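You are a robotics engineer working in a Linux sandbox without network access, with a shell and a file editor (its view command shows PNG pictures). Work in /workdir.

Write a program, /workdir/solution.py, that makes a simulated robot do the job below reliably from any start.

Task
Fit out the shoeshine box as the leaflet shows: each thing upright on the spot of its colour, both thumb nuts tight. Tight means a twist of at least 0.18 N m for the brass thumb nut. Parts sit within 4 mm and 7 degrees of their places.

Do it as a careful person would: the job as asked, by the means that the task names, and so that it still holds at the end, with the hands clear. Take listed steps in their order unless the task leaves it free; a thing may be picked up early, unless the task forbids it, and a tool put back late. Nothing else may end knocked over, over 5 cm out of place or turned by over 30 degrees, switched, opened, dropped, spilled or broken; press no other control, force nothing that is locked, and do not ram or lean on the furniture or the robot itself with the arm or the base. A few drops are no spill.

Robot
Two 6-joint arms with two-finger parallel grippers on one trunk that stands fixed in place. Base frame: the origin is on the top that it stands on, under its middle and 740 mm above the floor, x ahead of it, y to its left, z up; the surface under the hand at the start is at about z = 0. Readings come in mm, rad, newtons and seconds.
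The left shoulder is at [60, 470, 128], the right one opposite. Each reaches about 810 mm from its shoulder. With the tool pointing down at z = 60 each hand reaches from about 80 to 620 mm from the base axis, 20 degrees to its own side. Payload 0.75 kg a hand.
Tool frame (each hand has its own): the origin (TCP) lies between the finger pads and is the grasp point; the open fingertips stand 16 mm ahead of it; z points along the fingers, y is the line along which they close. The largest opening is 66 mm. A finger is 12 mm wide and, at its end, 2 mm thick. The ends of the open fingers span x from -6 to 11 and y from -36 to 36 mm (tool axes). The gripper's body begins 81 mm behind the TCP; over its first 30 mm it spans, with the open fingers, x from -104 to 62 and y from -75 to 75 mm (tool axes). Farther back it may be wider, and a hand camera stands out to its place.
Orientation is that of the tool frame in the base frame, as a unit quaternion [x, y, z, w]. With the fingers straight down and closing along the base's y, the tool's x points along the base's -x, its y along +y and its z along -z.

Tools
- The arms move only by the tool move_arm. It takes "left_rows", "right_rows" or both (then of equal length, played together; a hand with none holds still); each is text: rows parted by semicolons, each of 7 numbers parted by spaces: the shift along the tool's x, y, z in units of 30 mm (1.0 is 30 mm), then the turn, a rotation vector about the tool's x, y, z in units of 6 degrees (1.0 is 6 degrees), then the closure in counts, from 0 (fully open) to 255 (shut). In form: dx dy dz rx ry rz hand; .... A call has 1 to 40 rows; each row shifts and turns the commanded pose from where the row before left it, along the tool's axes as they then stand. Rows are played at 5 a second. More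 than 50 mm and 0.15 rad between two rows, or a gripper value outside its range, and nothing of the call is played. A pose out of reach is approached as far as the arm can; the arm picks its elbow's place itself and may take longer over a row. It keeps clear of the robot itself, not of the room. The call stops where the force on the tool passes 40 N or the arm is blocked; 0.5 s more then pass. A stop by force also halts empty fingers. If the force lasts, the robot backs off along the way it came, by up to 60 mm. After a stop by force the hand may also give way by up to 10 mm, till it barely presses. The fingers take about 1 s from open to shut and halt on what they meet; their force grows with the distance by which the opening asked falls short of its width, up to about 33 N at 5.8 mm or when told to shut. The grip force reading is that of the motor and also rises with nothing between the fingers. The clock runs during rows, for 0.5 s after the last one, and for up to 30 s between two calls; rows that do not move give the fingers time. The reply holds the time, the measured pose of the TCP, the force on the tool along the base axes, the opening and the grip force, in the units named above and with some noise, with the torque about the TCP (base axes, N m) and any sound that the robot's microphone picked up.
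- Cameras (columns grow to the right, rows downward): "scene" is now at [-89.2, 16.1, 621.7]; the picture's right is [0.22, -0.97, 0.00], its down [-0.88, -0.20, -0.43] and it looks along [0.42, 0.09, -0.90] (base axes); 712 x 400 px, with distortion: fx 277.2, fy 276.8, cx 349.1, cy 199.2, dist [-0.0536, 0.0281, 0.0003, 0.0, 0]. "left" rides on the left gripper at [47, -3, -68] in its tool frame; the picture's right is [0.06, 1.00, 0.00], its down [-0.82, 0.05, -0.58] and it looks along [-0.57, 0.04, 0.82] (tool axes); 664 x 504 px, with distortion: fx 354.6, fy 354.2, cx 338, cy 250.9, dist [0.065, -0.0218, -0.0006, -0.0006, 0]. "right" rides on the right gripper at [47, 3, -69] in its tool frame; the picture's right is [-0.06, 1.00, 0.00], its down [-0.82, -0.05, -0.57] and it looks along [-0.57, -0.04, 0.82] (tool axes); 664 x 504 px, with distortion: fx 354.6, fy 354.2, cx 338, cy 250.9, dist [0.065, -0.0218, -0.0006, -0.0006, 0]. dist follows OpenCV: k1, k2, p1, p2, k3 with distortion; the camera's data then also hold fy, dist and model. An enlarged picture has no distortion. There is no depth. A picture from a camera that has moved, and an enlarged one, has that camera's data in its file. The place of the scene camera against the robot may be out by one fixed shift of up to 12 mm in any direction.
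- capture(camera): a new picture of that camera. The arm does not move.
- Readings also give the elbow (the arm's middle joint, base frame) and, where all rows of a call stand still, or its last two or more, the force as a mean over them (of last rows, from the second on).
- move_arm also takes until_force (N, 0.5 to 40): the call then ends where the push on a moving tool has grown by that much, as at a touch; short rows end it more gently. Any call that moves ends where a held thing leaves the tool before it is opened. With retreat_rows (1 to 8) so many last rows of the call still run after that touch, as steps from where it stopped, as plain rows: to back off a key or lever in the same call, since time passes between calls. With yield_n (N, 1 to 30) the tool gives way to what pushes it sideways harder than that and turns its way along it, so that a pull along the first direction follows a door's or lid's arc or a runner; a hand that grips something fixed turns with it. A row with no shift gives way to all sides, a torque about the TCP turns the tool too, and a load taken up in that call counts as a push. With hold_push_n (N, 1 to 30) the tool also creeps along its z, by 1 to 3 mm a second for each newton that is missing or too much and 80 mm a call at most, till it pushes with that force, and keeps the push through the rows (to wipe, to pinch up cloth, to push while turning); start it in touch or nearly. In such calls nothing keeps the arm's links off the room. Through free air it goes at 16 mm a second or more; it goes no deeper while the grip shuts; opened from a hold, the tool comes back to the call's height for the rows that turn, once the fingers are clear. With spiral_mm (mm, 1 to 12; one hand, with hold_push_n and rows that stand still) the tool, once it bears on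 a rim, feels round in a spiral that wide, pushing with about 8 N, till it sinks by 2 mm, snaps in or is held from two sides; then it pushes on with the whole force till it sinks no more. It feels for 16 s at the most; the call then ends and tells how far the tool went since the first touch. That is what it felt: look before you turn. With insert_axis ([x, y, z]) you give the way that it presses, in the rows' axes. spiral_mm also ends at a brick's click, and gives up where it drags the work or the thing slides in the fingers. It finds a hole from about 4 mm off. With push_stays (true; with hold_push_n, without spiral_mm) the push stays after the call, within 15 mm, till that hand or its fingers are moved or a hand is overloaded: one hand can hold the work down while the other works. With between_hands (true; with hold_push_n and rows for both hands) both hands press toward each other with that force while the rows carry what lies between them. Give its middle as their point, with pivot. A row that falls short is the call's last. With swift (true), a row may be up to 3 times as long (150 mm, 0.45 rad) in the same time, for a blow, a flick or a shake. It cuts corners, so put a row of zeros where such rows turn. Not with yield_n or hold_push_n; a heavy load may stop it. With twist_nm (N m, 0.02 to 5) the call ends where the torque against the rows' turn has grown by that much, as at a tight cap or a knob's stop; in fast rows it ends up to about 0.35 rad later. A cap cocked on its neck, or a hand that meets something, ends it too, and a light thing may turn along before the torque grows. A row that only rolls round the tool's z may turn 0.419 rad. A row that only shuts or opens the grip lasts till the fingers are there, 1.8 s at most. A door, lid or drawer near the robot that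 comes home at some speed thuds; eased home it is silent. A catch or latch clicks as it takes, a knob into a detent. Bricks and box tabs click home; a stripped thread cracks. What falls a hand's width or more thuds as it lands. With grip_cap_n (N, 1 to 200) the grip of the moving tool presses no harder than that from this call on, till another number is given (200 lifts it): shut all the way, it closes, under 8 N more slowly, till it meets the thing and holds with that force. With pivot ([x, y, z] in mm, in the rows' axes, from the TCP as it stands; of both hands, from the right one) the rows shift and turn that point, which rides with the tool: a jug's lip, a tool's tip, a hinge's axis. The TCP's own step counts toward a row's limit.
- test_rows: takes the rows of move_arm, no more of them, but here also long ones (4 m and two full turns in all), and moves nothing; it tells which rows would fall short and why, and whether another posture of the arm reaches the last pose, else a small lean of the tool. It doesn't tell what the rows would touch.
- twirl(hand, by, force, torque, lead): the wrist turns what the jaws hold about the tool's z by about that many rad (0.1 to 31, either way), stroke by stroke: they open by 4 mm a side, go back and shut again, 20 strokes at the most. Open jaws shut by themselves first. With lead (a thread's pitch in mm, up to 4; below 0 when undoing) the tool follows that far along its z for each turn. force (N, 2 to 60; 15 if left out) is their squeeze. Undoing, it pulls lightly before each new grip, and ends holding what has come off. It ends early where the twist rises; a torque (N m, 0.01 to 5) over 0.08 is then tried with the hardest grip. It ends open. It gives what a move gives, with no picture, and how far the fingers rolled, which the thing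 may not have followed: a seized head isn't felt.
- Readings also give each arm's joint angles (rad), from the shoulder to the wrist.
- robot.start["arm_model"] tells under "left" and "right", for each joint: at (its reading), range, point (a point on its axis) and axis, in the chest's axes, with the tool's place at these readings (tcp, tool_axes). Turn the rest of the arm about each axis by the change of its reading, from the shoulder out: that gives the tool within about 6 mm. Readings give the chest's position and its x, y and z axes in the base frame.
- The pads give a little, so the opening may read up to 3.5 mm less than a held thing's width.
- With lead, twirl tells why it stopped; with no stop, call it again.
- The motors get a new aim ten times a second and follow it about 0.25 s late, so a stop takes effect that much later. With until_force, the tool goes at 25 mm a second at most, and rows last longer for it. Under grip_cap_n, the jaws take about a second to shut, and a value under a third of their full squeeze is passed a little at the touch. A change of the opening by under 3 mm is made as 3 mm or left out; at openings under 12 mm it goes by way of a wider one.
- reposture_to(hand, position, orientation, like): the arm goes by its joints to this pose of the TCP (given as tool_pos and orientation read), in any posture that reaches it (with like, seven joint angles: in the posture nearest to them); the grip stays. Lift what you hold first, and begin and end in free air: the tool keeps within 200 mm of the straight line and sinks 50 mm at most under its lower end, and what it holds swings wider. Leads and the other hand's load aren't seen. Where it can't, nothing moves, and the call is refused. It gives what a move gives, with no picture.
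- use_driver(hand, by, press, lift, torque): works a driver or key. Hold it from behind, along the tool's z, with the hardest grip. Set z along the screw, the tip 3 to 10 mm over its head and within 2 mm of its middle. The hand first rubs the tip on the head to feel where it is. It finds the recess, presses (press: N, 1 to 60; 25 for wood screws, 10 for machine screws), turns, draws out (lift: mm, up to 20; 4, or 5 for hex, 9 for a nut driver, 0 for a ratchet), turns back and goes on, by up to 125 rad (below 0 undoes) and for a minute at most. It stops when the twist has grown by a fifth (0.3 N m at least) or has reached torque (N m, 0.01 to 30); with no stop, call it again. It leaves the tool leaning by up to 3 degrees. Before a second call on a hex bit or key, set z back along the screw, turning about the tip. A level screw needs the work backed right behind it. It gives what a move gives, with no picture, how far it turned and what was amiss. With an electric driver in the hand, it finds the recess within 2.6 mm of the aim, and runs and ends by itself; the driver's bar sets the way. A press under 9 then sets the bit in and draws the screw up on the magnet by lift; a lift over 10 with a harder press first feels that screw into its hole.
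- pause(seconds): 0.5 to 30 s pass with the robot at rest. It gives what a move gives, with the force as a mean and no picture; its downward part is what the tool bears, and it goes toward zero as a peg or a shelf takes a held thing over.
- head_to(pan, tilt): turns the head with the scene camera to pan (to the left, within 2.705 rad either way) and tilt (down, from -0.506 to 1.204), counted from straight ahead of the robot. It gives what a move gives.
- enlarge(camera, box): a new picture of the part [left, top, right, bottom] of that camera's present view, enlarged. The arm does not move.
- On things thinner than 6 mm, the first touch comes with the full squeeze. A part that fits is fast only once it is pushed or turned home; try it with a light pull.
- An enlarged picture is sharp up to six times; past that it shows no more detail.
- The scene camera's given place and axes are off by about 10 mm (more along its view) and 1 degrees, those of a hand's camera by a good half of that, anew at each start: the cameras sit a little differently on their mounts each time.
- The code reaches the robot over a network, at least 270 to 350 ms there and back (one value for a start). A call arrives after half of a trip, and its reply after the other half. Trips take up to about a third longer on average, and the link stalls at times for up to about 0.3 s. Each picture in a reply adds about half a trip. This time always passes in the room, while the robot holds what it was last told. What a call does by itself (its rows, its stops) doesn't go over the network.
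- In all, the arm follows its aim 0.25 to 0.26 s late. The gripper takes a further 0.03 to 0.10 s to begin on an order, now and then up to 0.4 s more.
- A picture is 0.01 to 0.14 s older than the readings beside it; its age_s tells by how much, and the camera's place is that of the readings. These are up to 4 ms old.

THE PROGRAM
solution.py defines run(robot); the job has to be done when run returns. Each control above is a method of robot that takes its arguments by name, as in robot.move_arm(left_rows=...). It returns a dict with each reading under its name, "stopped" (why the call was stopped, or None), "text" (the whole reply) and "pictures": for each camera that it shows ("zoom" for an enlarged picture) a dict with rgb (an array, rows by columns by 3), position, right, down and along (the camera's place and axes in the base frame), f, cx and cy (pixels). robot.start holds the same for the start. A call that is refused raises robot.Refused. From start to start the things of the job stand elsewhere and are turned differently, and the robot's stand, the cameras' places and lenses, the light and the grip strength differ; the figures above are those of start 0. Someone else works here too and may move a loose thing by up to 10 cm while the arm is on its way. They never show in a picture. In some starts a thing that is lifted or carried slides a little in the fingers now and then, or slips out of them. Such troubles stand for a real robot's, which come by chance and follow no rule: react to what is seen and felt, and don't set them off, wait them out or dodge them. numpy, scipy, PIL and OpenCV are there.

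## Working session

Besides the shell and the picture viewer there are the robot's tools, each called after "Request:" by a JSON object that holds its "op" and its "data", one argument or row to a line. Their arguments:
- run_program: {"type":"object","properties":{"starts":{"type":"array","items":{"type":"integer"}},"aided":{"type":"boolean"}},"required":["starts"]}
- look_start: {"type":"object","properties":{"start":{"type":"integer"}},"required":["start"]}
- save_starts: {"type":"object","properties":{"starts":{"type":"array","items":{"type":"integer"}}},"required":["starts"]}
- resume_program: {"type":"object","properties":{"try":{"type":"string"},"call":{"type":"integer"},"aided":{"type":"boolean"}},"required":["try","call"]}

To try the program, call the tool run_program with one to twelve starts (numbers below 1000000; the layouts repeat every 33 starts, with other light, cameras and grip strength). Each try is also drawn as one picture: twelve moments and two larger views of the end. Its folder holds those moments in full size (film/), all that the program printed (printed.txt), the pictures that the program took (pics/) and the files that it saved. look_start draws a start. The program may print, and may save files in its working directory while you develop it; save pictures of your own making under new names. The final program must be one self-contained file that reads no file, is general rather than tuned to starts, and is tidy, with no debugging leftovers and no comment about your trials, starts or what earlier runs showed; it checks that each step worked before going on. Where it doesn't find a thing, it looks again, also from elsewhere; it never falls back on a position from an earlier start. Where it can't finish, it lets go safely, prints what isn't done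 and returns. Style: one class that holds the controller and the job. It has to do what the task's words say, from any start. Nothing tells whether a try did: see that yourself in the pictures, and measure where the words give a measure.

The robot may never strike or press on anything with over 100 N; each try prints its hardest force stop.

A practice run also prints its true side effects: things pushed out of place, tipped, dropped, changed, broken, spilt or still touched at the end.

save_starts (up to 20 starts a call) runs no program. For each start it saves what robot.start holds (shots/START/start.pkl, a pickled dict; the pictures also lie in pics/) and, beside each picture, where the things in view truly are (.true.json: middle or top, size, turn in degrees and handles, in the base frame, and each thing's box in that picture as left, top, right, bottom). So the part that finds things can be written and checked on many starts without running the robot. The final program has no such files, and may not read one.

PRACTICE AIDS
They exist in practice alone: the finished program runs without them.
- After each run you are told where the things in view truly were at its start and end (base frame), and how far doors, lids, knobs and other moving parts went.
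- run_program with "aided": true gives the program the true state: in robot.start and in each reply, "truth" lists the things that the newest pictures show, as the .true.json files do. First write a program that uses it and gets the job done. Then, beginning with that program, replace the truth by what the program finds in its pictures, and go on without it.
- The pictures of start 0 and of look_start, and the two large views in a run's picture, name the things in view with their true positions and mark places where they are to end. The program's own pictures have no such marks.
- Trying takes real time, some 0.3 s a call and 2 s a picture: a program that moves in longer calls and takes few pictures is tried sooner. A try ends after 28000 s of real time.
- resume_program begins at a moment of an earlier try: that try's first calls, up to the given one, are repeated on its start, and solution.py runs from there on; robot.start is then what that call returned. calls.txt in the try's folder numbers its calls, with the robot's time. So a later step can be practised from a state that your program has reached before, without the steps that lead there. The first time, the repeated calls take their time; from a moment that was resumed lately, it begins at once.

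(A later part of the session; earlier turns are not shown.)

```bash
cd /workdir/src; cat -n p6_job.py
```

```text
     1	    # ------------------------------------------------------------------------ handling
     2	
     3	    def inspect(self, hand, name, spreads=(), facing=None):
     4	        """Looks at a thing from close by, if need be from a second side; gives what measure gives."""
     5	        place, parent = apply(self.where(name), (0, 0, KINDS[name].top / 2)), self.things[name].parent
     6	        ground, looks = self.ground(hand), []
     7	        facings = [self.facing(hand, place, yaw, lean) for yaw, lean
     8	                   in ((0, 0.1), (0, 0.35), (0.9, 0.3), (-0.9, 0.3), (0, -0.25), (0, 0.6))]
     9	        self.set_opening(hand, 66, wait=False)
    10	        for turned in facings if facing is None else [facing] + facings:
    11	            tool = self.viewpoint(hand, place, turned, 190, ground)
    12	            path = tool is not None and self.way_to(hand, tool)
    13	            if path:
    14	                self.follow(hand, path)
    15	                view = self.snap(hand)
    16	                if parent:
    17	                    self.loosen(parent, (0.4, 0.4, 0, 0, 0, 0.002))
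    18	                    self.measure(view, parent, NUDGED)
    19	                looks.append(self.measure(view, name, *spreads))
    20	                if looks[-1] or len(looks) > 1:
    21	                    break
    22	        return True if True in looks else False if False in looks else None
    23	
    24	    def lose(self, name):
    25	        """Notes that a thing, or the holder that it stood in, has to be looked for."""
    26	        parent = self.things[name].parent
    27	        self.missing.add(parent if parent == "holder" else name)
    28	        raise Trouble(f"the {name} is not where it was")
    29	
    30	    def fetch(self, name, plan):
    31	        """Grips a thing and lifts it."""
    32	        hand, sort = plan.hand, KINDS[name]
    33	        arm = self.arms[hand]
    34	        self.loosen(self.things[name].parent or name, (2, 2, 0, 0, 0, 0.01 * (not sort.round)))
    35	        facing = self.where(name) @ plan.grasp
    36	        facing[:3, 3] = 0
    37	        if self.inspect(hand, name, [NUDGED], facing) is False:
    38	            self.lose(name)
    39	        rise = sort.top - sort.tip + 8
    40	        self.set_opening(hand, sort.width + 12, wait=False)
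    41	        self.travel(hand, shift(z=rise + 14) @ self.where(name) @ plan.grasp, (14, 8, 4))
    42	        self.loosen(name, (0.7, 0.7, 0.3, 0, 0, 0.003 * (not sort.round)))
    43	        if self.measure(self.snap(hand), name, NUDGED) is False:
    44	            self.lose(name)
    45	        tool = self.where(name) @ plan.grasp
    46	        self.align(hand, shift(z=rise) @ tool, 1.2)
    47	        if not self.lower(hand, tool):
    48	            raise Trouble(f"the fingers met something at the {name}")
    49	        self.set_opening(hand, 0)
    50	        if abs(arm.opening - sort.width + 1) > 5:
    51	            raise Trouble(f"the fingers missed the {name}")
    52	        parent = self.things[name].parent
    53	        arm.origin = parent, inverse(self.where(parent)) @ self.where(name)
    54	        self.hand_over(name, hand, (1, 0.7, 1, 0.025, 0.04, 0.02))
    55	        arm.held = name
    56	        self.handled.add(name)
    57	        self.glide(hand, shift(z=32) @ self.where(hand))
    58	        self.check_hold(hand)
    59	
    60	    def check_hold(self, hand):
    61	        """Makes sure that the hand still has its thing, and sees how it holds it."""
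    62	        arm = self.arms[hand]
    63	        name = arm.held
    64	        if arm.opening < KINDS[name].width - 4.5:
    65	            raise Trouble(f"the {name} has slipped out")
    66	        view = self.snap(hand)
    67	        before = self.where(name)
    68	        self.loosen(name, CREEP)
    69	        if (self.measure(view, name, *SLID) is False
    70	                or tilt_of(inverse(before) @ self.where(name)) > 0.14):
    71	            raise Trouble(f"the {name} has turned in the fingers")
    72	        return view
    73	
    74	    def present(self, hand):
    75	        """Holds a thing up to the head camera, side on, to see how it lies in the fingers."""
    76	        name = self.arms[hand].held
    77	        place = np.array([290, math.copysign(150, self.arms[hand].shoulder[1]), 310])
    78	        x, y, _ = place - self.overview.pose[:3, 3]
    79	        for side in (1, -1):
    80	            path = self.way_to(hand, shift(*place) @ turn(z=math.atan2(y, x) + side * np.pi / 2)
    81	                               @ turn(y=np.pi))
    82	            if path:
    83	                self.follow(hand, path)
    84	                reach = np.linalg.norm(self.outline(name) - place, axis=1).max()
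    85	                view = self.snap("scene", place + 1.2 * reach * np.vstack([np.eye(3), -np.eye(3)]))
    86	                self.measure(view, hand + " fingers")
    87	                self.loosen(name, SLID[0])
    88	                if self.measure(view, name, SLID[1], TURNED):
    89	                    self.measure(self.snap(hand), name)
    90	                    return
    91	
    92	    def sight(self, hand, parent):
    93	        """Measures the held thing and what it is to go into, from the hand and from the head."""
    94	        name = self.arms[hand].held
    95	        view = self.check_hold(hand)
    96	        if parent is None:
    97	            return
    98	        self.loosen(parent, (0.4, 0.4, 0, 0, 0, 0.002))
    99	        near = self.measure(view, parent, NUDGED)
   100	        view = self.zoom(parent, name)
   101	        if not self.measure(view, parent, NUDGED) and not near:
   102	            self.missing.add(parent)
   103	            raise Trouble(f"the {parent} is not where it was")
   104	        if not KINDS[name].round and self.measure(view, name, *SLID) is False:
   105	            raise Trouble(f"the {name} has turned in the fingers")
   106	
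   107	    def holding_at(self, hand, pose):
   108	        """The tool's pose at which the thing that it holds has this one."""
   109	        return pose @ inverse(self.where(self.arms[hand].held)) @ self.where(hand)
   110	
   111	    def bring(self, hand, places):
   112	        """Takes the held thing over the best (parent, seat, cost) with a clear way; gives that place."""
   113	        arm, ground = self.arms[hand], self.ground(hand)
   114	        sort, grasp, options = KINDS[arm.held], self.holding_at(hand, shift(z=4)), []
   115	        for parent, seat, cost in places:
   116	            pose = self.where(parent) @ seat
   117	            strains = self.strains(hand, arm.held, pose, grasp, ground, parent == "box")
   118	            for spin, strain in zip(sort.turns, strains):
   119	                if strain + cost < np.inf:
   120	                    swing = self.solve(hand, pose @ spin @ grasp)[5] - arm.joints[5]
   121	                    options.append((strain + cost + abs(swing) * (grasp[0, 3] / 130) ** 2,
   122	                                    parent, seat @ spin))
   123	        for _, parent, seat in sorted(options, key=lambda option: option[0])[:5]:
   124	            gate = sort.gates[0] if parent == "box" else 14
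   125	            slant = turn(z=SLANT * (arm.held == "long divider" and parent == "box"))
   126	            for extra in (35, 20):
   127	                over = shift(z=gate + extra) @ self.where(parent) @ seat @ slant
   128	                path = self.way_to(hand, self.holding_at(hand, over))
   129	                if path:
   130	                    self.follow(hand, path)
   131	                    return parent, seat
   132	        raise Trouble(f"the {arm.held} cannot be set down as it is held")
   133	
   134	    def put(self, hand, parent, seat):
   135	        """Sets the held thing down from just above: in the box, in the holder or on the table."""
   136	        name = self.arms[hand].held
   137	        sort = KINDS[name]
   138	        gates = sort.gates if parent == "box" else (14,)
   139	        swing = SLANT * (name == "long divider" and parent == "box")
   140	
   141	        def target(height, yaw=0.0):
   142	            return self.holding_at(hand, shift(z=height) @ self.where(parent) @ seat @ turn(z=yaw))
   143	
   144	        def height():
   145	            under = sort.skin[sort.skin[:, 2] < 0.1]
   146	            return apply(inverse(self.where(parent) @ seat) @ self.where(name), under)[:, 2].max()
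   147	
   148	        self.sight(hand, parent)
   149	        if parent is None or sort.round and sort is not NUT:
   150	            self.align(hand, target(gates[0] + 6), 2)
   151	            self.lower(hand, target(12), slack=2)
   152	            self.sight(hand, parent)
   153	            self.align(hand, target(1.7), 1 if parent else 3, 1.3)
   154	            self.lower(hand, target(0), 0, 3)
   155	            return
   156	        self.align(hand, target(gates[0] + 7 + 20 * swing, 0.55 * swing), 0.8)
   157	        if swing:
   158	            self.glide(hand, target(gates[0] + 7), 5)
   159	        for attempt in range(5):
   160	            self.sight(hand, parent)
   161	            for gate in gates:
   162	                self.shuffle(hand, target(gate - 6), 1 + 0.15 * attempt)
   163	                self.sight(hand, parent)
   164	                if height() > gate - 2:
   165	                    break
   166	            else:
   167	                if sort is not NUT:
   168	                    self.shuffle(hand, target(2), 0.7, 1)
   169	                    self.lower(hand, target(0), 0, 0.3)
   170	                return
   171	            self.glide(hand, shift(z=gates[0] + 14 - height()) @ self.where(hand), 5)
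   172	            self.sight(hand, parent)
   173	            self.align(hand, target(gates[0] + 7), 0.8)
   174	        raise Trouble(f"the {name} does not go in")
   175	
   176	    def release(self, hand, parent, seat):
   177	        """Lets go of a thing, which is taken to come to rest upright, and lifts the hand clear."""
   178	        arm = self.arms[hand]
   179	        name, arm.held = arm.held, None
   180	        sort = KINDS[name]
   181	        rest = level(inverse(self.where(parent)) @ self.where(name), seat[2, 3])
   182	        self.note(name, parent, rest, (1.5, 1.5, 0.2, 0.003, 0.003, 0.015))
   183	        self.set_opening(hand, sort.width + 8)
   184	        self.play(hand, self.raised(hand, arm.joints, sort.top - sort.tip + 20)[1:])
   185	
   186	    def regrip(self, hand, name):
   187	        """Opens, turns the wrist far back and takes a nut on its stud afresh."""
   188	        self.set_opening(hand, 44)
   189	        self.spin(hand, -STROKE / 2 - self.arms[hand].joints[5])
   190	        self.loosen("box", (1, 1, 0, 0, 0, 0.005))
   191	        self.loosen(name, (0, 0, 1, 0, 0, 0))
   192	        view = self.snap(hand)
   193	        self.measure(view, "box", NUDGED)
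   194	        seen = self.measure(view, name, (0, 0, 4, 0, 0, 0))
   195	        tool = (shift(*apply(self.where(name), (0, 0, 6 + FINGERTIP[2, 3])))
   196	                @ turn(z=yaw_of(self.where(hand) @ turn(y=np.pi))) @ turn(y=np.pi))
   197	        beside, above = self.error(hand, tool)
   198	        if not seen or beside > 9 and above < 12:
   199	            raise Trouble(f"the {name} is not between the fingers")
   200	        self.align(hand, tool, 1.5)
   201	        self.set_opening(hand, 0)
   202	        if abs(self.arms[hand].opening - NUT.width + 1) > 5:
   203	            raise Trouble(f"the fingers missed the {name}")
   204	        self.play(hand, [self.reach(hand, shift(z=-1.5) @ tool)])
   205	
   206	    def bears_twist(self, hand):
   207	        """Turns on little by little; True as soon as the nut steadily bears the twist asked for."""
   208	        twists = [0.0]
   209	        while len(twists) < 24 and min(twists[-2:]) < TIGHT + WRIST_FRICTION:
   210	            self.spin(hand, 0.06 if twists[-1] < TIGHT + WRIST_FRICTION else 0.01)
   211	            twists.append(self.robot.pause(seconds=0.5)[hand + "_moment"][2])
   212	        return min(twists[-2:]) >= TIGHT + WRIST_FRICTION
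   213	
   214	    def tighten(self, hand, name, seat):
   215	        """Runs a nut down its stud stroke by stroke, slowly at the end, until it is tight."""
   216	        arm = self.arms[hand]
   217	        arm.held = None
   218	        height = self.in_box(name)[2, 3] - BAR_TOP
   219	        self.note(name, "box", shift(z=height) @ seat, (0.3, 0.3, 1.5, 0.005, 0.005, 0.001))
   220	        stopped = tight = False
   221	        for _ in range(16):
   222	            self.regrip(hand, name)
   223	            height, start = self.in_box(name)[2, 3] - BAR_TOP, arm.joints[5]
   224	            if stopped:
   225	                tight, stopped = self.bears_twist(hand), False
   226	                if tight:
   227	                    break
   228	            else:
   229	                stopped = not self.spin(hand, STROKE / 2 - start, 0.4 if height > 3 else 0.14,
   230	                                        twist_nm=0.15)
   231	            self.things[name].pose[2, 3] -= PITCH * (arm.joints[5] - start) / (2 * np.pi)
   232	        self.set_opening(hand, 44)
   233	        self.play(hand, self.raised(hand, arm.joints, 35)[1:])
   234	        if not tight or height > 2.5:
   235	            raise Trouble(f"the {name} does not get tight")
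   236	
   237	    def in_box(self, name):
   238	        return inverse(self.where("box")) @ self.where(name)
   239	
   240	    # ------------------------------------------------------------------------ the leaflet's steps
   241	
   242	    def tour(self, hand, stations):
   243	        """Takes a hand's camera to (place, yaw, lean) one by one, and looks for what is missing."""
   244	        ground, seen = self.ground(hand), 0
   245	        for place, yaw, lean in stations:
   246	            tool = self.viewpoint(hand, place, self.facing(hand, place, yaw, lean), 330, ground, 26)
   247	            if tool is not None:
   248	                self.travel(hand, tool, (40, 26))
   249	                view = self.snap(hand)
   250	                self.measure(view, hand + " fingers")
   251	                seen += "box" not in self.missing and bool(self.measure(view, "box"))
   252	                self.look_for_missing(view)
   253	        return seen
   254	
   255	    def search_table(self):
   256	        """Looks over the whole table with the hands' cameras until nothing is missing."""
   257	        for hand, side in (("right", -1), ("left", 1)):
   258	            for x, y in ((230, 200), (450, 60), (480, 400), (230, 520), (90, 150)):
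   259	                if self.missing:
   260	                    self.tour(hand, [((x, side * y, 30), 0, 0.2)])
   261	            self.park(hand)
   262	
   263	    def survey(self):
   264	        """Finds the room and all things, and learns each arm's errors from views of the box."""
   265	        for hand in HANDS:
   266	            self.park(hand)
   267	        self.read(self.robot.head_to(pan=0.0, tilt=1.0))
   268	        self.take_stock()
   269	        self.find_edges(self.overview)
   270	        if "box" in self.missing:
   271	            self.search_table()
   272	        if "box" in self.missing:
   273	            raise Trouble("the box is not to be found")
   274	        place = apply(self.where("box"), (0, 0, 30))
   275	        for hand in HANDS[::-1]:
   276	            postures = ((0, 0.3), (0.9, 0.1), (0.3, -0.15), (-0.9, 0.1), (-0.4, 0.5), (0.4, 0.5))
   277	            if self.tour(hand, [(place, yaw, lean) for yaw, lean in postures]) < 2:
   278	                raise Trouble(f"the {hand} hand does not get the box into view")
   279	            self.park(hand)
   280	        self.take_stock()
   281	        self.find_edges(self.overview)
   282	        self.search_table()
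   283	
   284	    def is_seated(self, name):
   285	        sort = KINDS[name]
   286	        for seat, spin in product(sort.seats, sort.turns):
   287	            miss = inverse(seat @ spin) @ self.in_box(name)
   288	            if (math.hypot(*apply(miss, (0, 0, sort.top / 2))[:2]) < 2.8
   289	                    and np.abs(apply(miss, sort.skin) - sort.skin)[:, 2].max() < 3.5
   290	                    and (sort.round or abs(yaw_of(miss)) < 0.09)):
   291	                return True
   292	        return False
   293	
   294	    def carry(self, plan):
   295	        """Brings a thing to its seat or to a stop; True if it is then seen to sit in its seat."""
   296	        name, hand, (parent, seat, _) = plan.name, plan.hand, plan.places[0]
   297	        self.park(HANDS[hand == "left"])
   298	        if self.on_stud(name):
   299	            self.set_opening(hand, 44, wait=False)
   300	            self.travel(hand, shift(z=30) @ self.where(name) @ plan.grasp)
   301	        else:
   302	            self.fetch(name, plan)
   303	            parent, seat = self.bring(hand, plan.places)
   304	            self.put(hand, parent, seat)
   305	        if KINDS[name] is NUT and plan.direct:
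   306	            self.tighten(hand, name, seat)
   307	        else:
   308	            self.release(hand, parent, seat)
   309	        if self.inspect(hand, name, UPSET) is False:
   310	            self.lose(name)
   311	        if parent and not KINDS[name].round:
   312	            view = self.zoom(parent, name)
   313	            self.measure(view, parent, NUDGED)
   314	            self.measure(view, name, *UPSET)
   315	        return plan.direct and self.is_seated(name)
   316	
   317	    def set_aside(self, hand):
   318	        """Sets the held thing down at a stop, where it came from or, failing those, straight below."""
   319	        arm = self.arms[hand]
   320	        name = arm.held
   321	        self.play(hand, self.raised(hand, arm.joints, 40)[1:])
   322	        self.take_stock()
   323	        for attempt in range(3):
   324	            with suppress(Trouble):
   325	                self.present(hand)
   326	                places = [arm.origin] if attempt == 1 else self.stops(name) + [arm.origin]
   327	                parent, seat = self.bring(hand, [(*place, 0) for place in places])
   328	                self.put(hand, parent, seat)
   329	                self.release(hand, parent, seat)
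   330	                return
   331	        with suppress(Trouble):
   332	            self.lower(hand, shift(z=-self.outline(name)[:, 2].min()) @ self.where(hand))
   333	        self.release(hand, None, np.eye(4))
   334	        self.missing.add(name)
   335	
   336	    def recover(self):
   337	        """After trouble: sets down what a hand still holds and takes both hands out of the way."""
   338	        for hand, arm in self.arms.items():
   339	            if arm.held and arm.opening < KINDS[arm.held].width - 4.5:
   340	                self.hand_over(arm.held, None, FIRM)
   341	                self.missing.add(arm.held)
   342	                arm.held = None
   343	            if arm.held:
   344	                self.set_aside(hand)
   345	            elif arm.closure:
   346	                self.set_opening(hand, min(66, arm.opening + 6))
   347	                self.play(hand, self.raised(hand, arm.joints, 60)[1:])
   348	                self.set_opening(hand, 66)
   349	        for hand in HANDS:
   350	            self.park(hand)
   351	
   352	    def to_do(self):
   353	        return [name for name in STEPS if name not in self.done]
   354	
   355	    def take_step(self):
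   356	        """Makes one attempt at the next step of the leaflet."""
   357	        if self.to_do()[0] == "bar":
   358	            self.recover()
   359	        self.take_stock()
   360	        if self.done and "bar" not in self.done and "box" not in self.missing:
   361	            self.review()
   362	        names = [name for name in self.to_do() if KINDS[name] is KINDS[self.to_do()[0]]]
   363	        if self.missing & {"box", *names, *(self.things[name].parent for name in names)}:
   364	            self.recover()
   365	            self.search_table()
   366	        plans = [self.plan(name) for name in names
   367	                 if not self.missing & {"box", name, self.things[name].parent}]
   368	        if not plans:
   369	            raise Trouble(f"the {names[0]} is not to be found")
   370	        plan = min(plans, key=lambda plan: plan.cost)
   371	        if plan.cost == np.inf:
   372	            raise Trouble(f"no hand can bring the {plan.name} to its place")
   373	        self.failures[plan.name, plan.hand, plan.way] += 1
   374	        if self.carry(plan):
   375	            self.done.append(plan.name)
   376	
   377	    def run(self):
   378	        attempts, surveyed = Counter(), False
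   379	        while self.to_do() and attempts[self.to_do()[0]] < 10:
   380	            attempts[self.to_do()[0]] += 1
   381	            try:
   382	                if not surveyed:
   383	                    self.survey()
   384	                    surveyed = True
   385	                self.take_step()
   386	            except (Trouble, self.robot.Refused) as trouble:
   387	                print("Setback:", trouble)
   388	                with suppress(Trouble, self.robot.Refused):
   389	                    self.recover()
   390	        with suppress(Trouble, self.robot.Refused):
   391	            self.recover()
   392	        print("Not done: " + ", ".join(self.to_do()) if self.to_do() else "The box is fitted out.")
```

```bash
cd /workdir/src; cat dbg.py t3.py t7.py; cat ../dev/roundstat.py ../dev/shufstat.py ../dev/replay.py ../tmp/lg.sh ../tmp/sec.sh; nproc
```

```text
import pickle, time, os
np.set_printoptions(precision=2, suppress=True, linewidth=200)
TRUE = {'shoeshine box': ['box'], 'long divider': ['long divider'], 'short divider': ['short divider 1', 'short divider 2'],
        'blue cleaner bottle': ['blue bottle'], 'white whitener bottle': ['white bottle'], 'yellow dauber brush': ['brush'],
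        'black cream jar': ['black jar'], 'red cream jar': ['red jar'], 'green cream jar': ['green jar'], 'bridge bar': ['bar'],
        'green footrest': ['footrest'], 'brass thumb nut': ['nut 1', 'nut 2'], 'leaflet': ['leaflet'], 'wooden divider holder': ['holder']}
def true_poses(truth):
    out = {}; left = {k: list(v) for k, v in TRUE.items()}
    for t in truth:
        if left.get(t['name']):
            n = left[t['name']].pop(0); M = shift(t['centre'][0], t['centre'][1], t['foot_top_z'][0]) @ turn(z=math.radians(t['yaw']))
            out[n] = M @ shift(y=-96.5) @ turn(z=-np.pi / 2) if n == 'leaflet' else M
    return out
def six(M):
    d = untwist(M); return '[%.1f %.1f %.1f | %.1f %.1f %.1f]' % (*d[:3], *np.degrees(d[3:]))
class Rec:
    def __init__(s, robot): s._r = robot; s.n = 0; s.start = robot.start; s.Refused = getattr(robot, 'Refused', Exception); s.pics = []; s.truth = None; s.t = 0
    def __getattr__(s, k):
        f = getattr(s._r, k)
        def call(**a):
            r = f(**a); s.n += 1; s.t = r.get('time', s.t)
            if r.get('truth'): s.truth = r['truth']
            if k == 'pause': LOG('      pause', r['left_moment'][2], r['right_moment'][2])
            if r.get('stopped') or 'out of reach' in r.get('text', '') or 'sound' in r.get('text', '').lower() or r.get('sounds'):
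                LOG(s.n, k, 'STOP' if r.get('stopped') else '', r.get('stopped'), ' / '.join(l for l in r['text'].split('\n') if not l.startswith(('left_', 'right_', 'chest', 'head', 'time', 'left j', 'right j')))[:400])
            return r
        return call
_log = []
def LOG(*a):
    with open('log.txt', 'a') as f: print(*a, file=f)
class Debug(ShoeshineJob):
    def __init__(s, robot):
        s.shown = None; s.count = 0; super().__init__(Rec(robot)); s.robot.truth = robot.start.get('truth')
    def flush(s):
        if s.shown is not None: cv2.imwrite('v%03d_%s.jpg' % (s.shown[2], s.shown[0].camera), s.shown[1]); s.shown = None
    def snap(s, camera, around=None):
        s.flush(); v = super().snap(camera, around); v.number = s.robot.n
        if s.keep and not os.path.exists('/workdir/tmp/nokeep'): pickle.dump(dict(view={**vars(v), 'image': None, 'slopes': {}}, job={k: x for k, x in vars(s).items() if k not in ('robot', 'shown', 'overview', 'reply', 'trace', 'fits')}, truth=s.robot.truth), open('s%03d.pkl' % v.number, 'wb'))
        s.shown = (v, cv2.resize(v.rgb[:, :, ::-1], None, fx=1.5, fy=1.5, interpolation=cv2.INTER_CUBIC), v.number); return v
    keep = True; fits = []
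    def fit(s, view, name):
        t = time.time(); f = super().fit(view, name)
        if f:
            s.fits.append('%.2f n%d s%.1f %s' % (f.share, len(f.edges.found), f.surprise, six(twist(f.move)) if f.surprise > 1.5 or s.fits else ''))
            if s.shown is not None and s.shown[0] is view and len(s.fits) == 1:
                px = project(view, apply(inverse(s.eye(view)) @ s.where(name) @ twist(f.move), f.edges.points))
                for p, ok in zip(px, f.edges.found): cv2.circle(s.shown[1], tuple(np.round(((p + .5) * 1.5 - .5) * 16).astype(int).tolist()), 18, (0, 255, 0) if ok else (0, 0, 255), -1, cv2.LINE_AA, 4)
        return f
    def align(s, hand, tool, *a, **k):
        s.trace = []; ok = super().align(hand, tool, *a, **k); LOG('  %d align %s' % (s.robot.n, ' '.join('%.1f/%.1f(%.0f)' % e for e in s.trace))); return ok
    trace = []; verbose = False
    def error(s, hand, tool):
        e = super().error(hand, tool); t = (*e, s.reply[hand + '_contact_force'][2])
        if s.verbose and (not s.trace or s.trace[-1] != t):
            W = turn(z=s.arms[hand].joints[0]); now = s.where(hand); d = now @ inverse(tool)
            LOG('      err rad/tan/z %s rot %s' % (W[:3, :3].T @ (now - tool)[:3, 3], np.degrees(W[:3, :3].T @ untwist(d)[3:])))
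        if not s.trace or s.trace[-1] != t: s.trace.append(t)
        return e
    def from_truth(s, names=None):
        for n, M in true_poses(s.robot.truth).items():
            if n not in s.things: s.note(n, None, M, (3, 3, .1, .002, .002, .001 if KINDS[n].round else .03))
        for n in KINDS:
            if 'divider' in n and n in s.things and 'holder' in s.things and s.things[n].parent is None:
                y = 35 * round((inverse(s.where('holder')) @ s.where(n))[1, 3] / 35); s.note(n, 'holder', shift(0, y, 12), (1, .5, .1, .01, .002, .006))
    def off(s, name):
        if name not in KINDS or name == 'leaflet' or not s.robot.truth: return ''
        c = apply(s.where(name), (0, 0, KINDS[name].top / 2)); key = [k for k, v in TRUE.items() if name in v][0]
        ts = [t for t in s.robot.truth if t['name'] == key]
        if not ts: return ''
        t = min(ts, key=lambda t: np.linalg.norm(c - t['centre'])); d = c - t['centre']
        return 'OFF %.1f %.1f %.1f' % tuple(d) + ('' if KINDS[name].round else ' yaw %.1f' % ((np.degrees(yaw_of(s.where(name))) - t.get('yaw', 0) + 90) % 180 - 90))
    def measure(s, view, name, *a):
        s.fits = []; ok = super().measure(view, name, *a)
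        LOG('   %d %s sees %s: %s  %s  %s' % (s.robot.n, view.camera, name, ok, ' // '.join(s.fits), s.off(name))); return ok
    def carry(s, p):
        LOG('== %d t%d PLAN %s %s cost %.1f direct %s grasp %s' % (s.robot.n, s.robot.t, p.name, p.hand, p.cost, p.direct, six(p.grasp)))
        try: ok = super().carry(p)
        except Trouble as t: LOG('TROUBLE', s.robot.n, t); raise
        LOG('DONE' if ok else 'STOPOVER' if not p.direct else 'MISPLACED', p.name, six(inverse(s.where('box') @ p.places[0][1]) @ s.where(p.name)) if p.direct else six(s.where(p.name))); return ok
    def recover(s):
        LOG('RECOVER', s.robot.n)
        try: super().recover()
        except Trouble as t: LOG('TROUBLE in recover', s.robot.n, t); raise
    def present(s, hand): LOG('PRESENT', s.robot.n); super().present(hand)
    def review(s):
        before = set(s.done); super().review()
        if before - set(s.done): LOG('REVOKED', before - set(s.done))
    def set_aside(s, hand): LOG('SET ASIDE', s.robot.n); super().set_aside(hand)
    def candidates(s, view, name):
        c = super().candidates(view, name); s.fits = []; LOG('   %d %s seeks %s:' % (s.robot.n, view.camera, name), ' '.join('%.2f@%d,%d' % (a, *P[:2, 3]) for a, P in c)); return c
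    def find(s, view, name):
        super().find(view, name)
        if name in s.missing: LOG('   NOT FOUND', name, ' // '.join(s.fits))
    def find_edges(s, view): super().find_edges(view); LOG('walls', s.edges)
    def spin(s, hand, angle, pace=0.4, **k):
        r = super().spin(hand, angle, pace, **k)
        if abs(angle) < 0.1: LOG('  twist %.2f lag %.3f opening %.1f' % (s.reply[hand + '_moment'][2], joints_for(s.arms[hand].shoulder, s.arms[hand].aim)[5] - s.arms[hand].joints[5], s.arms[hand].opening), 'q6 %.2f' % s.arms[hand].joints[5])
        return r
    def shuffle(s, hand, tool, *a):
        super().shuffle(hand, tool, *a); LOG('  %d shuffle %.1f/%.1f f %s' % (s.robot.n, *s.error(hand, tool), s.reply[hand + '_contact_force']))
    def verdict(s):
        s.snap('scene'); s.flush()
        if not s.robot.truth: return
        T = true_poses(s.robot.truth); out = []
        for n in STEPS:
            if n not in T: out.append(n + ' unseen'); continue
            M = inverse(T['box']) @ T[n]; k = KINDS[n]
            d, a = min((np.linalg.norm((M - seat)[:3, 3]), min(abs(np.degrees(yaw_of(inverse(seat @ t) @ M))) for t in k.turns)) for seat in k.seats)
            out.append('%s %.1f' % (n.replace('divider', 'div').replace(' bottle', '').replace(' jar', ''), d) + ('(%.1f %.1f %.1f)' % tuple((M - k.seats[0])[:3, 3]) if k.round and k is not NUT else '' if k.round else '/%.0f' % a) + ('!!' if d > 3.9 or not k.round and a > 6 else ''))
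        LOG('VERDICT t%d' % s.robot.t, ', '.join(out))
    def lower(s, hand, tool, *a, **k):
        s.trace = []; ok = super().lower(hand, tool, *a, **k); LOG('  %d lower %s %s f %s' % (s.robot.n, ok, ' '.join('%.1f/%.1f(%.0f)' % e for e in s.trace), s.reply[hand + '_contact_force'])); return ok
    def set_opening(s, hand, opening, wait=True, **k):
        super().set_opening(hand, opening, wait, **k)
        if wait: LOG('  %d opening %.1f -> %.1f force %.1f' % (s.robot.n, opening, s.arms[hand].opening, s.reply[hand + '_grip_force']))
    def check_hold(s, hand):
        v = super().check_hold(hand); n = s.arms[hand].held; LOG('  in hand', six(inverse(s.where(n)) @ s.where(hand) @ FINGERTIP @ turn(y=np.pi)), 'opening', s.arms[hand].opening); return v
    @classmethod
    def resume(cls, robot, run, n, overview=4):
        j = cls.__new__(cls); j.shown = None; d = pickle.load(open('/workdir/runs/%s/s%03d.pkl' % (run, n), 'rb'))
        vars(j).update(d['job']); j.robot = Rec(robot); j.robot.n = n; j.robot.truth = d['truth']
        j.overview = SimpleNamespace(**pickle.load(open('/workdir/runs/%s/s%03d.pkl' % (run, overview), 'rb'))['view'])
        j.overview.image = cv2.GaussianBlur(j.overview.rgb.astype(np.float32) / 20, (0, 0), 0.7); j.read(j.robot.pause(seconds=0.5)); return j
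def run(robot):
    j = Debug(robot); j.run(); j.verdict()
def run(robot):
    import cProfile, pstats
    Debug.review = lambda s: None
    j = Debug(robot); j.done = STEPS[:STEPS.index('bar')]
    p = cProfile.Profile(time.process_time); p.runcall(j.run); j.verdict()
    with open('prof.txt', 'w') as f: pstats.Stats(p, stream=f).sort_stats('cumtime').print_stats(60)
import sys,glob,re; sys.path.insert(0,'/workdir/dev')
from replay import *
import os
rows=[]
for run in sorted(glob.glob('runs/%s_*'%sys.argv[1])):
    r=os.path.basename(run); L=open(run+'/log.txt').read().split('== ')[1:]
    nums=sorted(int(f[-7:-4]) if f[-8]=='s' else int(f[-8:-4]) for f in glob.glob(run+'/s*.pkl'))
    for sec in L:
        m=re.match(r'(\d+) t\d+ PLAN (brush|\w+ bottle|\w+ jar) (\w+) cost \S+ direct (\w+)',sec)
        if not m or 'TROUBLE' in sec: continue
        name,hand=m[2],m[3]
        lines=sec.split('\n'); sees=[(int(l.split()[0]),i) for i,l in enumerate(lines) if ' sees %s:'%name in l and hand in l]
        held=[n for n,i in sees if i+1<len(lines) and 'in hand' in lines[i+1]]
        after=[n for n,i in sees if n>held[-1]]
        if not after: continue
        j0,_=load(r,held[0]); kin=j0.things[name].pose@twist(j0.state[j0.slot[name]])
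        nxt=[n for n in nums if n>held[-1]][0]
        j1,v1=load(r,held[-1]); j1.check=None
        j1.loosen(name,CREEP); j1.measure(v1,name,*SLID); app=j1.things[name].pose@twist(j1.state[j1.slot[name]])
        j2,v2=load(r,after[0]); par=j2.things[name].parent
        before=j2.where(name)
        if par: j2.loosen(par,(0.4,0.4,0,0,0,0.002)); j2.measure(v2,par,NUDGED); before=j2.where(name)
        j2.measure(v2,name,*UPSET); land=(inverse(before)@j2.where(name))[:3,3]
        ch=(inverse(app)@kin)[:3,3]
        # in tool-heading axes
        R=(inverse(app))[:3,:3]; x=R@np.array([1,0,0.]); x[2]=0; x/=np.linalg.norm(x); y=np.cross([0,0,1],x)
        rows.append((name,ch@x,ch@y,land@x,land@y))
        print(r,name,hand,m[4],'lean %.0f'%np.degrees(np.pi-tilt_of(app)),'kin-app %.1f %.1f %.1f'%(ch@x,ch@y,ch[2]),' landed %.1f %.1f'%(land@x,land@y),flush=True)
for k in ('brush','white','blue','jar'):
    A=np.array([r[1:] for r in rows if k in r[0]]); print(k,len(A),'landed mean',A[:,2:].mean(0),'rms',np.sqrt((A[:,2:]**2).mean(0)),' if kinematic: mean',(A[:,2:]-A[:,:2]).mean(0),'rms',np.sqrt(((A[:,2:]-A[:,:2])**2).mean(0)))
import sys,glob,re
for run in sorted(glob.glob('runs/%s_*'%sys.argv[1])):
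    for sec in open(run+'/log.txt').read().split('== ')[1:]:
        m=re.match(r'(\d+) t\d+ PLAN (long divider|short divider \d|bar|footrest|nut \d) (\w+) cost (\S+) direct (True)',sec)
        if not m or m[2][:3]=='nut' and len(sys.argv)<3: continue
        out=''; last=None
        for l in sec.split('RECOVER')[0].split('\n'):
            if a:=re.search(r'shuffle \S+/(\S+) f \[\S+ \S+ (\S+)\]',l): out+=' %s(%.0f)'%(a[1],float(a[2]))
            elif a:=re.search(r'align .*/(\S+)\((\S+)\)',l): out+=' |(%s)'%a[2] if last is not None else ''
            elif a:=re.search(r'in hand \[\S+ \S+ (\S+) \| \S+ (\S+)',l):
                if last is not None and abs(float(a[2])-last)>0.7: out+=' T%+.0f'%(float(a[2])-last)
                last=float(a[2])
        print(run[9:],m[2],m[3][0],out,'TROUBLE' if 'TROUBLE' in sec else '')
import sys, pickle, importlib.util
spec = importlib.util.spec_from_file_location('sol', '/workdir/solution.py'); S = importlib.util.module_from_spec(spec); sys.modules['sol'] = S; spec.loader.exec_module(S)
globals().update({k: v for k, v in vars(S).items() if not k.startswith('__')})
def load(run, n):
    d = pickle.load(open('/workdir/runs/%s/s%03d.pkl' % (run, n), 'rb'))
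    j = S.ShoeshineJob.__new__(S.ShoeshineJob); j.edges = np.array([740, 596]); j.missing = set(); vars(j).update(d['job'])
    v = SimpleNamespace(**d['view']); v.image = cv2.GaussianBlur(v.rgb.astype(np.float32) / 20, (0, 0), 0.7); v.slopes = {}
    return j, v
def overlay(j, v, names, fits, out, scale=1.5):
    im = cv2.resize(v.rgb[:, :, ::-1], None, fx=scale, fy=scale, interpolation=cv2.INTER_CUBIC)
    for name, f in zip(names, fits):
        if not f: continue
        px = project(v, apply(inverse(j.eye(v)) @ j.where(name) @ twist(f.move), f.edges.points))
        for p, ok in zip(px, f.edges.found): cv2.circle(im, tuple(np.round(((p + .5) * scale - .5) * 16).astype(int).tolist()), 18, (0, 255, 0) if ok else (0, 0, 255), -1, cv2.LINE_AA, 4)
    cv2.imwrite(out, im)
def desc(f): return 'hidden' if not f else 'share %.2f n %d surprise %.1f move %s sd %s' % (f.share, len(f.edges.found), f.surprise, six(twist(f.move)), np.sqrt(np.diag(f.covariance)[:3]))
#!/bin/bash
# brief log: lg.sh run [from-pattern]
sed -n "/${2:-PLAN}/,\$p" /workdir/runs/$1/log.txt | grep -v "sees box: True" | grep -v "err rad" | grep -vP "sees .*: True  (0\.[89]\d|1\.00) n\d+ s[012]\.\d[^/]*(//.*)?OFF -?[01]\.\d -?[01]\.\d -?[01]\.\d" | sed 's/ f \[.*//; s/  */ /g' | cut -c1-200
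#!/bin/bash
# sec.sh run from to : log lines with call numbers in the range
awk -v a=$2 -v b=$3 '{ for(i=1;i<=2;i++) if ($i ~ /^[0-9]+$/) { n=$i+0; break } } n>=a && n<=b' /workdir/runs/$1/log.txt | sed 's/  */ /g' | cut -c1-${4:-190}
2
```

```bash
cd /workdir; python dev/shufstat.py 037 | cut -c1-200; ls runs | tail -15; grep -E "VERDICT|TROUBLE|MISPL" runs/037_*/log.txt | cut -c1-420
```

```text
start1 long divider l  |(1) -3.6(-2) 0.9(1) 
start1 short divider 1 r  |(0) 5.9(0) |(1) 2.2(1) 7.5(5) T-1 |(1) 3.6(2) 5.8(2) T-4 |(1) T+1 -0.4(0) T-1 -0.8(-1) 0.8(0) 5.2(3) 
start1 short divider 2 l  |(1) 3.2(2) 5.4(-1) |(1) 2.1(0) 3.8(2) |(2) 4.6(0) |(1) 1.4(-0) 2.1(1) T+1 |(2) -3.4(-2) -3.2(0) T+4 -6.3(-0) T+1 0.8(2) 
start1 bar r  |(1) -1.2(-3) T+1 8.6(1) 
start1 footrest r  |(0) 2.4(-0) 5.1(1) 
start12 long divider l  |(0) 8.9(0) |(0) 0.3(0) 7.4(3) 
start12 short divider 1 r  |(1) 5.0(0) |(0) 7.7(2) |(1) -1.7(2) 3.0(5) TROUBLE
start12 short divider 2 l  |(1) 2.2(-2) 3.6(-0) T-1 2.0(-1) 7.7(3) 
start12 short divider 1 r  |(1) 2.0(2) 1.0(-0) 0.8(1) 3.5(4) 
start12 bar r  |(-0) 0.7(-2) 4.8(1) 
start12 footrest l  |(0) 5.5(-0) |(1) 1.2(-0) 0.6(0) 
start14 long divider l  |(-2) 3.9(-0) |(2) 2.8(-1) T-1 7.6(2) 
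start14 short divider 2 r  |(1) 2.6(2) T-1 2.1(0) T+1 |(1) 3.5(1) 7.5(6) |(2) -1.2(1) TROUBLE
start14 short divider 1 l  |(0) 7.0(0) |(1) -3.4(-0) -1.5(-1) -0.1(0) 1.8(2) 
start14 short divider 2 r  |(2) 0.9(2) 1.9(2) 2.6(3) 2.7(2) 
start14 bar l  |(-1) T-1 0.1(-1) 5.0(-0) 
start14 footrest l  |(1) 6.8(-2) |(2) -0.0(0) 5.1(1) 
start16 long divider l  T-1 |(0) 8.1(-1) |(2) 4.7(1) |(1) 4.7(0) |(-0) 6.8(-2) |(1) -4.1(-1) 2.7(3) 
start16 short divider 1 l  |(0) 3.0(-1) T-3 2.3(0) 7.0(0) |(1) 0.1(1) 0.1(-0) 0.4(-0) 5.5(4) 
start16 short divider 2 l  |(1) 0.1(-0) 0.3(1) 1.0(0) 3.1(3) 
start16 bar l  |(2) T+1 -4.0(-4) 2.0(1) 
start16 footrest l  |(1) 2.0(-3) 5.9(0) 
start18 long divider l  |(1) 8.0(1) |(-0) 6.4(-1) |(0) 6.4(1) |(1) 4.3(-0) T-1 |(-1) 6.3(-0) |(-1) TROUBLE
start18 long divider r  |(0) 3.8(0) |(1) 0.1(2) 3.0(4) 
start18 short divider 1 r  |(1) T-1 1.0(1) 2.3(1) 2.4(2) 3.2(2) 
start18 short divider 2 l  |(1) 5.5(-0) |(2) 2.4(1) 2.4(0) 2.5(1) 4.4(2) 
start18 bar r  |(1) -2.0(0) 1.5(1) 
start18 footrest l  |(1) 2.3(-1) 5.4(1) 
start19 long divider l  |(2) -2.3(-2) 0.3(1) 
start19 short divider 1 l  T+1 |(2) -1.6(0) -2.2(0) -0.8(0) 1.7(3) 
start19 short divider 2 l  |(2) -3.2(-0) 0.3(2) 0.4(2) 1.0(4) 
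start19 bar l  |(1) 4.5(-0) T+2 T-2 |(0) 4.0(1) |(2) 1.2(-0) 4.6(2) 
start19 footrest l  |(1) 2.2(-0) 3.5(1) 
start20 long divider l  T-1 |(2) T+1 -1.8(0) 2.4(3) 
start20 short divider 2 r  |(1) 0.8(1) 1.3(-0) 1.1(2) 5.6(3) 
start20 short divider 1 l  |(2) 3.9(1) |(1) 0.1(1) 2.4(-0) 3.1(2) 7.5(3) 
start20 bar r  |(1) 3.1(0) 3.8(2) 
start20 footrest r  |(1) 3.7(0) |(2) -4.0(2) -1.4(0) 
start22 long divider l  |(0) 3.2(1) |(2) 7.2(-0) |(-0) 7.1(1) T-1 |(0) 5.3(0) |(2) 0.9(2) T-1 7.7(4) 
start22 short divider 1 r  |(1) 3.4(2) 4.4(2) |(1) T+2 5.7(1) T-2 |(2) 3.3(1) 4.7(2) |(1) -0.2(0) 0.5(1) 1.7(1) 5.1(3) 
start22 short divider 2 l  |(2) -1.4(1) -1.1(1) -1.4(2) 0.9(1) 
start22 bar r  |(2) 3.6(2) |(1) -4.6(2) T-1 -1.3(7) 
start22 footrest l  |(2) 2.4(0) 2.7(2) 
start23 long divider l  |(-1) -1.0(-0) 6.3(2) 
start23 short divider 2 r  |(2) T+1 4.1(2) 7.6(8) T-1 |(1) 5.3(2) |(1) 4.1(1) |(3) -0.7(1) 4.6(7) T-5 |(0) 3.9(1) |(3) TROUBLE
start23 short divider 1 l  |(2) -0.9(1) 0.7(0) 1.5(2) 4.3(2) 
start23 short divider 2 r  |(1) 0.0(1) 0.4(1) 2.0(2) 2.6(3) 
start23 bar l  |(2) T-2 -0.7(2) 5.6(1) 
start23 footrest l  |(2) 2.8(-1) 5.1(-0) 
start25 long divider l  |(1) 4.6(1) |(0) 3.2(-2) 11.5(4) 
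start25 short divider 2 r  |(1) 2.6(2) 1.5(1) 0.5(0) 4.4(2) 
start25 short divider 1 l  |(1) 2.3(1) 2.6(-0) 3.6(2) 4.3(1) 
start25 bar l  |(1) T-1 0.3(2) 4.0(1) 
start25 footrest l  |(2) 3.0(-5) 3.9(1) 
start30 long divider l  |(-1) 4.8(-1) |(1) -1.8(-1) 7.5(2) 
start30 short divider 2 r  |(0) 0.6(0) 0.3(2) 0.3(2) 3.9(2) 
start30 short divider 1 r  |(0) 0.1(1) -0.2(1) -0.2(1) 2.2(2) 
start30 bar r  |(1) 1.0(1) 7.0(2) 
start30 footrest r  |(1) 4.1(-1) |(2) -1.5(1) -0.6(-0) 
start31 long divider l  |(2) T-1 -0.4(1) 1.9(3) 
start31 short divider 1 l  |(1) -1.7(1) -1.7(-0) -1.3(2) -1.2(0) 
035_start12
036_start1
036_start12
037_start1
037_start12
037_start14
037_start16
037_start18
037_start19
037_start20
037_start22
037_start23
037_start25
037_start30
037_start31
runs/037_start1/log.txt:MISPLACED green jar [-3.2 2.4 0.2 | 0.1 -0.1 -134.9]
runs/037_start1/log.txt:VERDICT t2261 long div 1.0/0, short div 1 1.6/0, short div 2 1.0/0, brush 1.7(-0.4 -1.4 -1.0), white 1.1(-0.4 0.0 -1.0), blue 1.8(-1.4 -0.6 -1.0), green 2.0(-1.6 0.6 -1.0), red 1.5(-0.6 1.0 -1.0), black 1.2(-0.6 0.4 -1.0), bar 1.0/0, nut 1 0.2, nut 2 0.2, footrest 0.0/0
runs/037_start12/log.txt:TROUBLE 191 the short divider 1 has turned in the fingers
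runs/037_start12/log.txt:TROUBLE 422 the green jar is not where it was
runs/037_start12/log.txt:VERDICT t2067 long div 1.0/0, short div 1 1.0/0, short div 2 1.4/0, brush 1.4(-1.0 0.0 -1.0), white 1.4(1.0 0.0 -1.0), blue 1.4(0.0 -1.0 -1.0), green 1.0(0.0 0.0 -1.0), red 1.4(0.0 -1.0 -1.0), black 1.4(1.0 0.0 -1.0), bar 1.0/0, nut 1 1.0, nut 2 0.0, footrest 1.0/0
runs/037_start14/log.txt:TROUBLE 198 the short divider 2 has turned in the fingers
runs/037_start14/log.txt:MISPLACED white bottle [1.5 -2.6 -0.1 | 0.3 0.0 120.2]
runs/037_start14/log.txt:MISPLACED red jar [3.0 -2.5 0.0 | 0.1 -0.2 119.9]
runs/037_start14/log.txt:TROUBLE 843 the nut 1 has turned in the fingers
runs/037_start14/log.txt:VERDICT t2425 long div 1.4/0, short div 1 1.0/0, short div 2 1.7/0, brush 2.4(2.0 -1.0 -1.0), white 2.2(2.0 0.0 -1.0), blue 2.4(2.0 -1.0 -1.0), green 1.4(0.0 -1.0 -1.0), red 1.7(1.0 -1.0 -1.0), black 2.4(2.0 -1.0 -1.0), bar 1.4/0, nut 1 0.0, nut 2 1.0, footrest 1.4/0
runs/037_start16/log.txt:TROUBLE 448 the red jar is not where it was
runs/037_start16/log.txt:VERDICT t1978 long div 1.4/0, short div 1 1.7/0, short div 2 1.4/0, brush 2.1(1.0 1.5 -1.0), white 1.8(-1.0 1.1 -1.0), blue 1.1(0.4 -0.3 -1.0), green 1.9(0.3 1.6 -1.0), red 1.1(-0.2 -0.4 -1.0), black 2.1(1.3 1.3 -1.0), bar 1.4/0, nut 1 0.3, nut 2 0.7, footrest 1.4/0
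runs/037_start18/log.txt:TROUBLE 124 the long divider does not go in
runs/037_start18/log.txt:TROUBLE 489 the red jar has turned in the fingers
runs/037_start18/log.txt:VERDICT t2110 long div 1.4/0, short div 1 1.2/0, short div 2 1.4/0, brush 1.3(-0.7 -0.0 -1.0), white 1.3(0.0 -0.9 -1.0), blue 2.0(-0.2 -1.8 -1.0), green 1.1(0.4 -0.2 -1.0), red 1.5(0.1 -1.1 -1.0), black 2.4(0.9 -1.9 -1.0), bar 1.4/0, nut 1 1.1, nut 2 1.1, footrest 1.0/0
runs/037_start19/log.txt:VERDICT t1935 long div 1.4/0, short div 1 1.0/0, short div 2 1.2/0, brush 2.3(1.6 -1.4 -1.0), white 1.5(-0.4 -1.0 -1.0), blue 1.2(0.6 0.4 -1.0), green 2.6(0.4 -2.4 -1.0), red 1.5(-0.6 1.0 -1.0), black 1.2(0.4 -0.6 -1.0), bar 0.0/0, nut 1 0.2, nut 2 1.2, footrest 0.0/0
runs/037_start20/log.txt:MISPLACED blue bottle [4.0 -1.7 -0.1 | 0.1 -0.0 59.8]
runs/037_start20/log.txt:MISPLACED green jar [2.5 1.4 -0.1 | -0.1 0.2 -150.1]
runs/037_start20/log.txt:TROUBLE 806 the footrest has turned in the fingers
runs/037_start20/log.txt:VERDICT t2141 long div 1.0/0, short div 1 1.0/0, short div 2 1.3/0, brush 2.6(1.9 -1.4 -1.0), white 3.3(1.6 -2.7 -1.0), blue 2.2(1.9 0.1 -1.0), green 2.2(0.3 -1.9 -1.0), red 1.7(0.8 -1.1 -1.0), black 2.5(2.2 0.8 -1.0), bar 1.0/0, nut 1 0.9, nut 2 0.9, footrest 1.0/0
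runs/037_start22/log.txt:MISPLACED green jar [-2.8 -3.6 0.1 | 0.1 0.1 -14.8]
runs/037_start22/log.txt:VERDICT t2029 long div 1.0/0, short div 1 1.0/0, short div 2 1.3/0, brush 1.4(0.2 0.9 -1.0), white 2.1(-0.5 -1.8 -1.0), blue 1.9(-0.6 1.5 -1.0), green 2.7(0.0 2.6 -1.0), red 1.1(0.3 -0.2 -1.0), black 1.0(-0.1 0.1 -1.0), bar 0.0/0, nut 1 0.9, nut 2 0.7, footrest 0.0/1
runs/037_start23/log.txt:TROUBLE 246 the short divider 2 does not go in
runs/037_start23/log.txt:MISPLACED blue bottle [4.0 -1.2 0.1 | -0.1 -0.1 120.1]
runs/037_start23/log.txt:MISPLACED blue bottle [4.7 -0.5 0.1 | 0.0 0.0 120.0]
runs/037_start23/log.txt:TROUBLE 555 the green jar has turned in the fingers
runs/037_start23/log.txt:VERDICT t2367 long div 1.4/1, short div 1 1.4/0, short div 2 1.7/0, brush 2.2(1.9 -0.2 -1.0), white 2.3(1.9 1.0 -1.0), blue 2.0(1.7 0.1 -1.0), green 1.1(0.3 -0.2 -1.0), red 1.9(1.1 -1.1 -1.0), black 1.5(1.1 0.0 -1.0), bar 1.0/1, nut 1 1.8, nut 2 0.6, footrest 1.0/0
runs/037_start25/log.txt:VERDICT t1664 long div 1.0/0, short div 1 1.4/0, short div 2 1.0/0, brush 1.2(0.4 -0.6 -1.0), white 1.5(-0.6 1.0 -1.0), blue 3.2(-1.7 2.6 -1.0), green 1.7(-0.4 1.4 -1.0), red 1.1(-0.4 -0.0 -1.0), black 2.2(-1.4 -1.4 -1.0), bar 1.0/0, nut 1 0.8, nut 2 0.8, footrest 1.0/0
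runs/037_start30/log.txt:VERDICT t1619 long div 1.0/0, short div 1 1.6/0, short div 2 1.5/0, brush 1.0(0.1 -0.1 -1.0), white 1.3(-0.4 -0.8 -1.0), blue 1.4(-0.8 -0.5 -1.0), green 2.0(0.9 1.5 -1.0), red 1.2(-0.7 -0.1 -1.0), black 1.0(-0.1 0.1 -1.0), bar 1.0/0, nut 1 0.4, nut 2 0.9, footrest 1.0/0
runs/037_start31/log.txt:TROUBLE 126 the left arm was held up on its way
runs/037_start31/log.txt:TROUBLE 137 the left arm was held up on its way
runs/037_start31/log.txt:TROUBLE 148 the left arm was held up on its way
runs/037_start31/log.txt:TROUBLE 159 the left arm was held up on its way
runs/037_start31/log.txt:TROUBLE 170 the left arm was held up on its way
runs/037_start31/log.txt:TROUBLE 181 the left arm was held up on its way
runs/037_start31/log.txt:TROUBLE 192 the left arm was held up on its way
runs/037_start31/log.txt:TROUBLE 203 the left arm was held up on its way
runs/037_start31/log.txt:TROUBLE 214 the left arm was held up on its way
runs/037_start31/log.txt:TROUBLE 225 the left arm was held up on its way
runs/037_start31/log.txt:VERDICT t579 long div 1.4/0, short div 1 328.0/77!!, short div 2 1.1/0, brush 408.5(408.1 -12.0 -12.0)!!, white 261.4(147.8 -215.3 -12.0)!!, blue 263.4(253.9 -69.1 -12.0)!!, green 351.0(309.2 -165.7 -12.0)!!, red 279.1(278.8 -4.8 -12.0)!!, black 331.1(319.9 84.6 -12.0)!!, bar 276.2/8!!, nut 1 180.5!!, nut 2 226.1!!, footrest 373.5/18!!
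```

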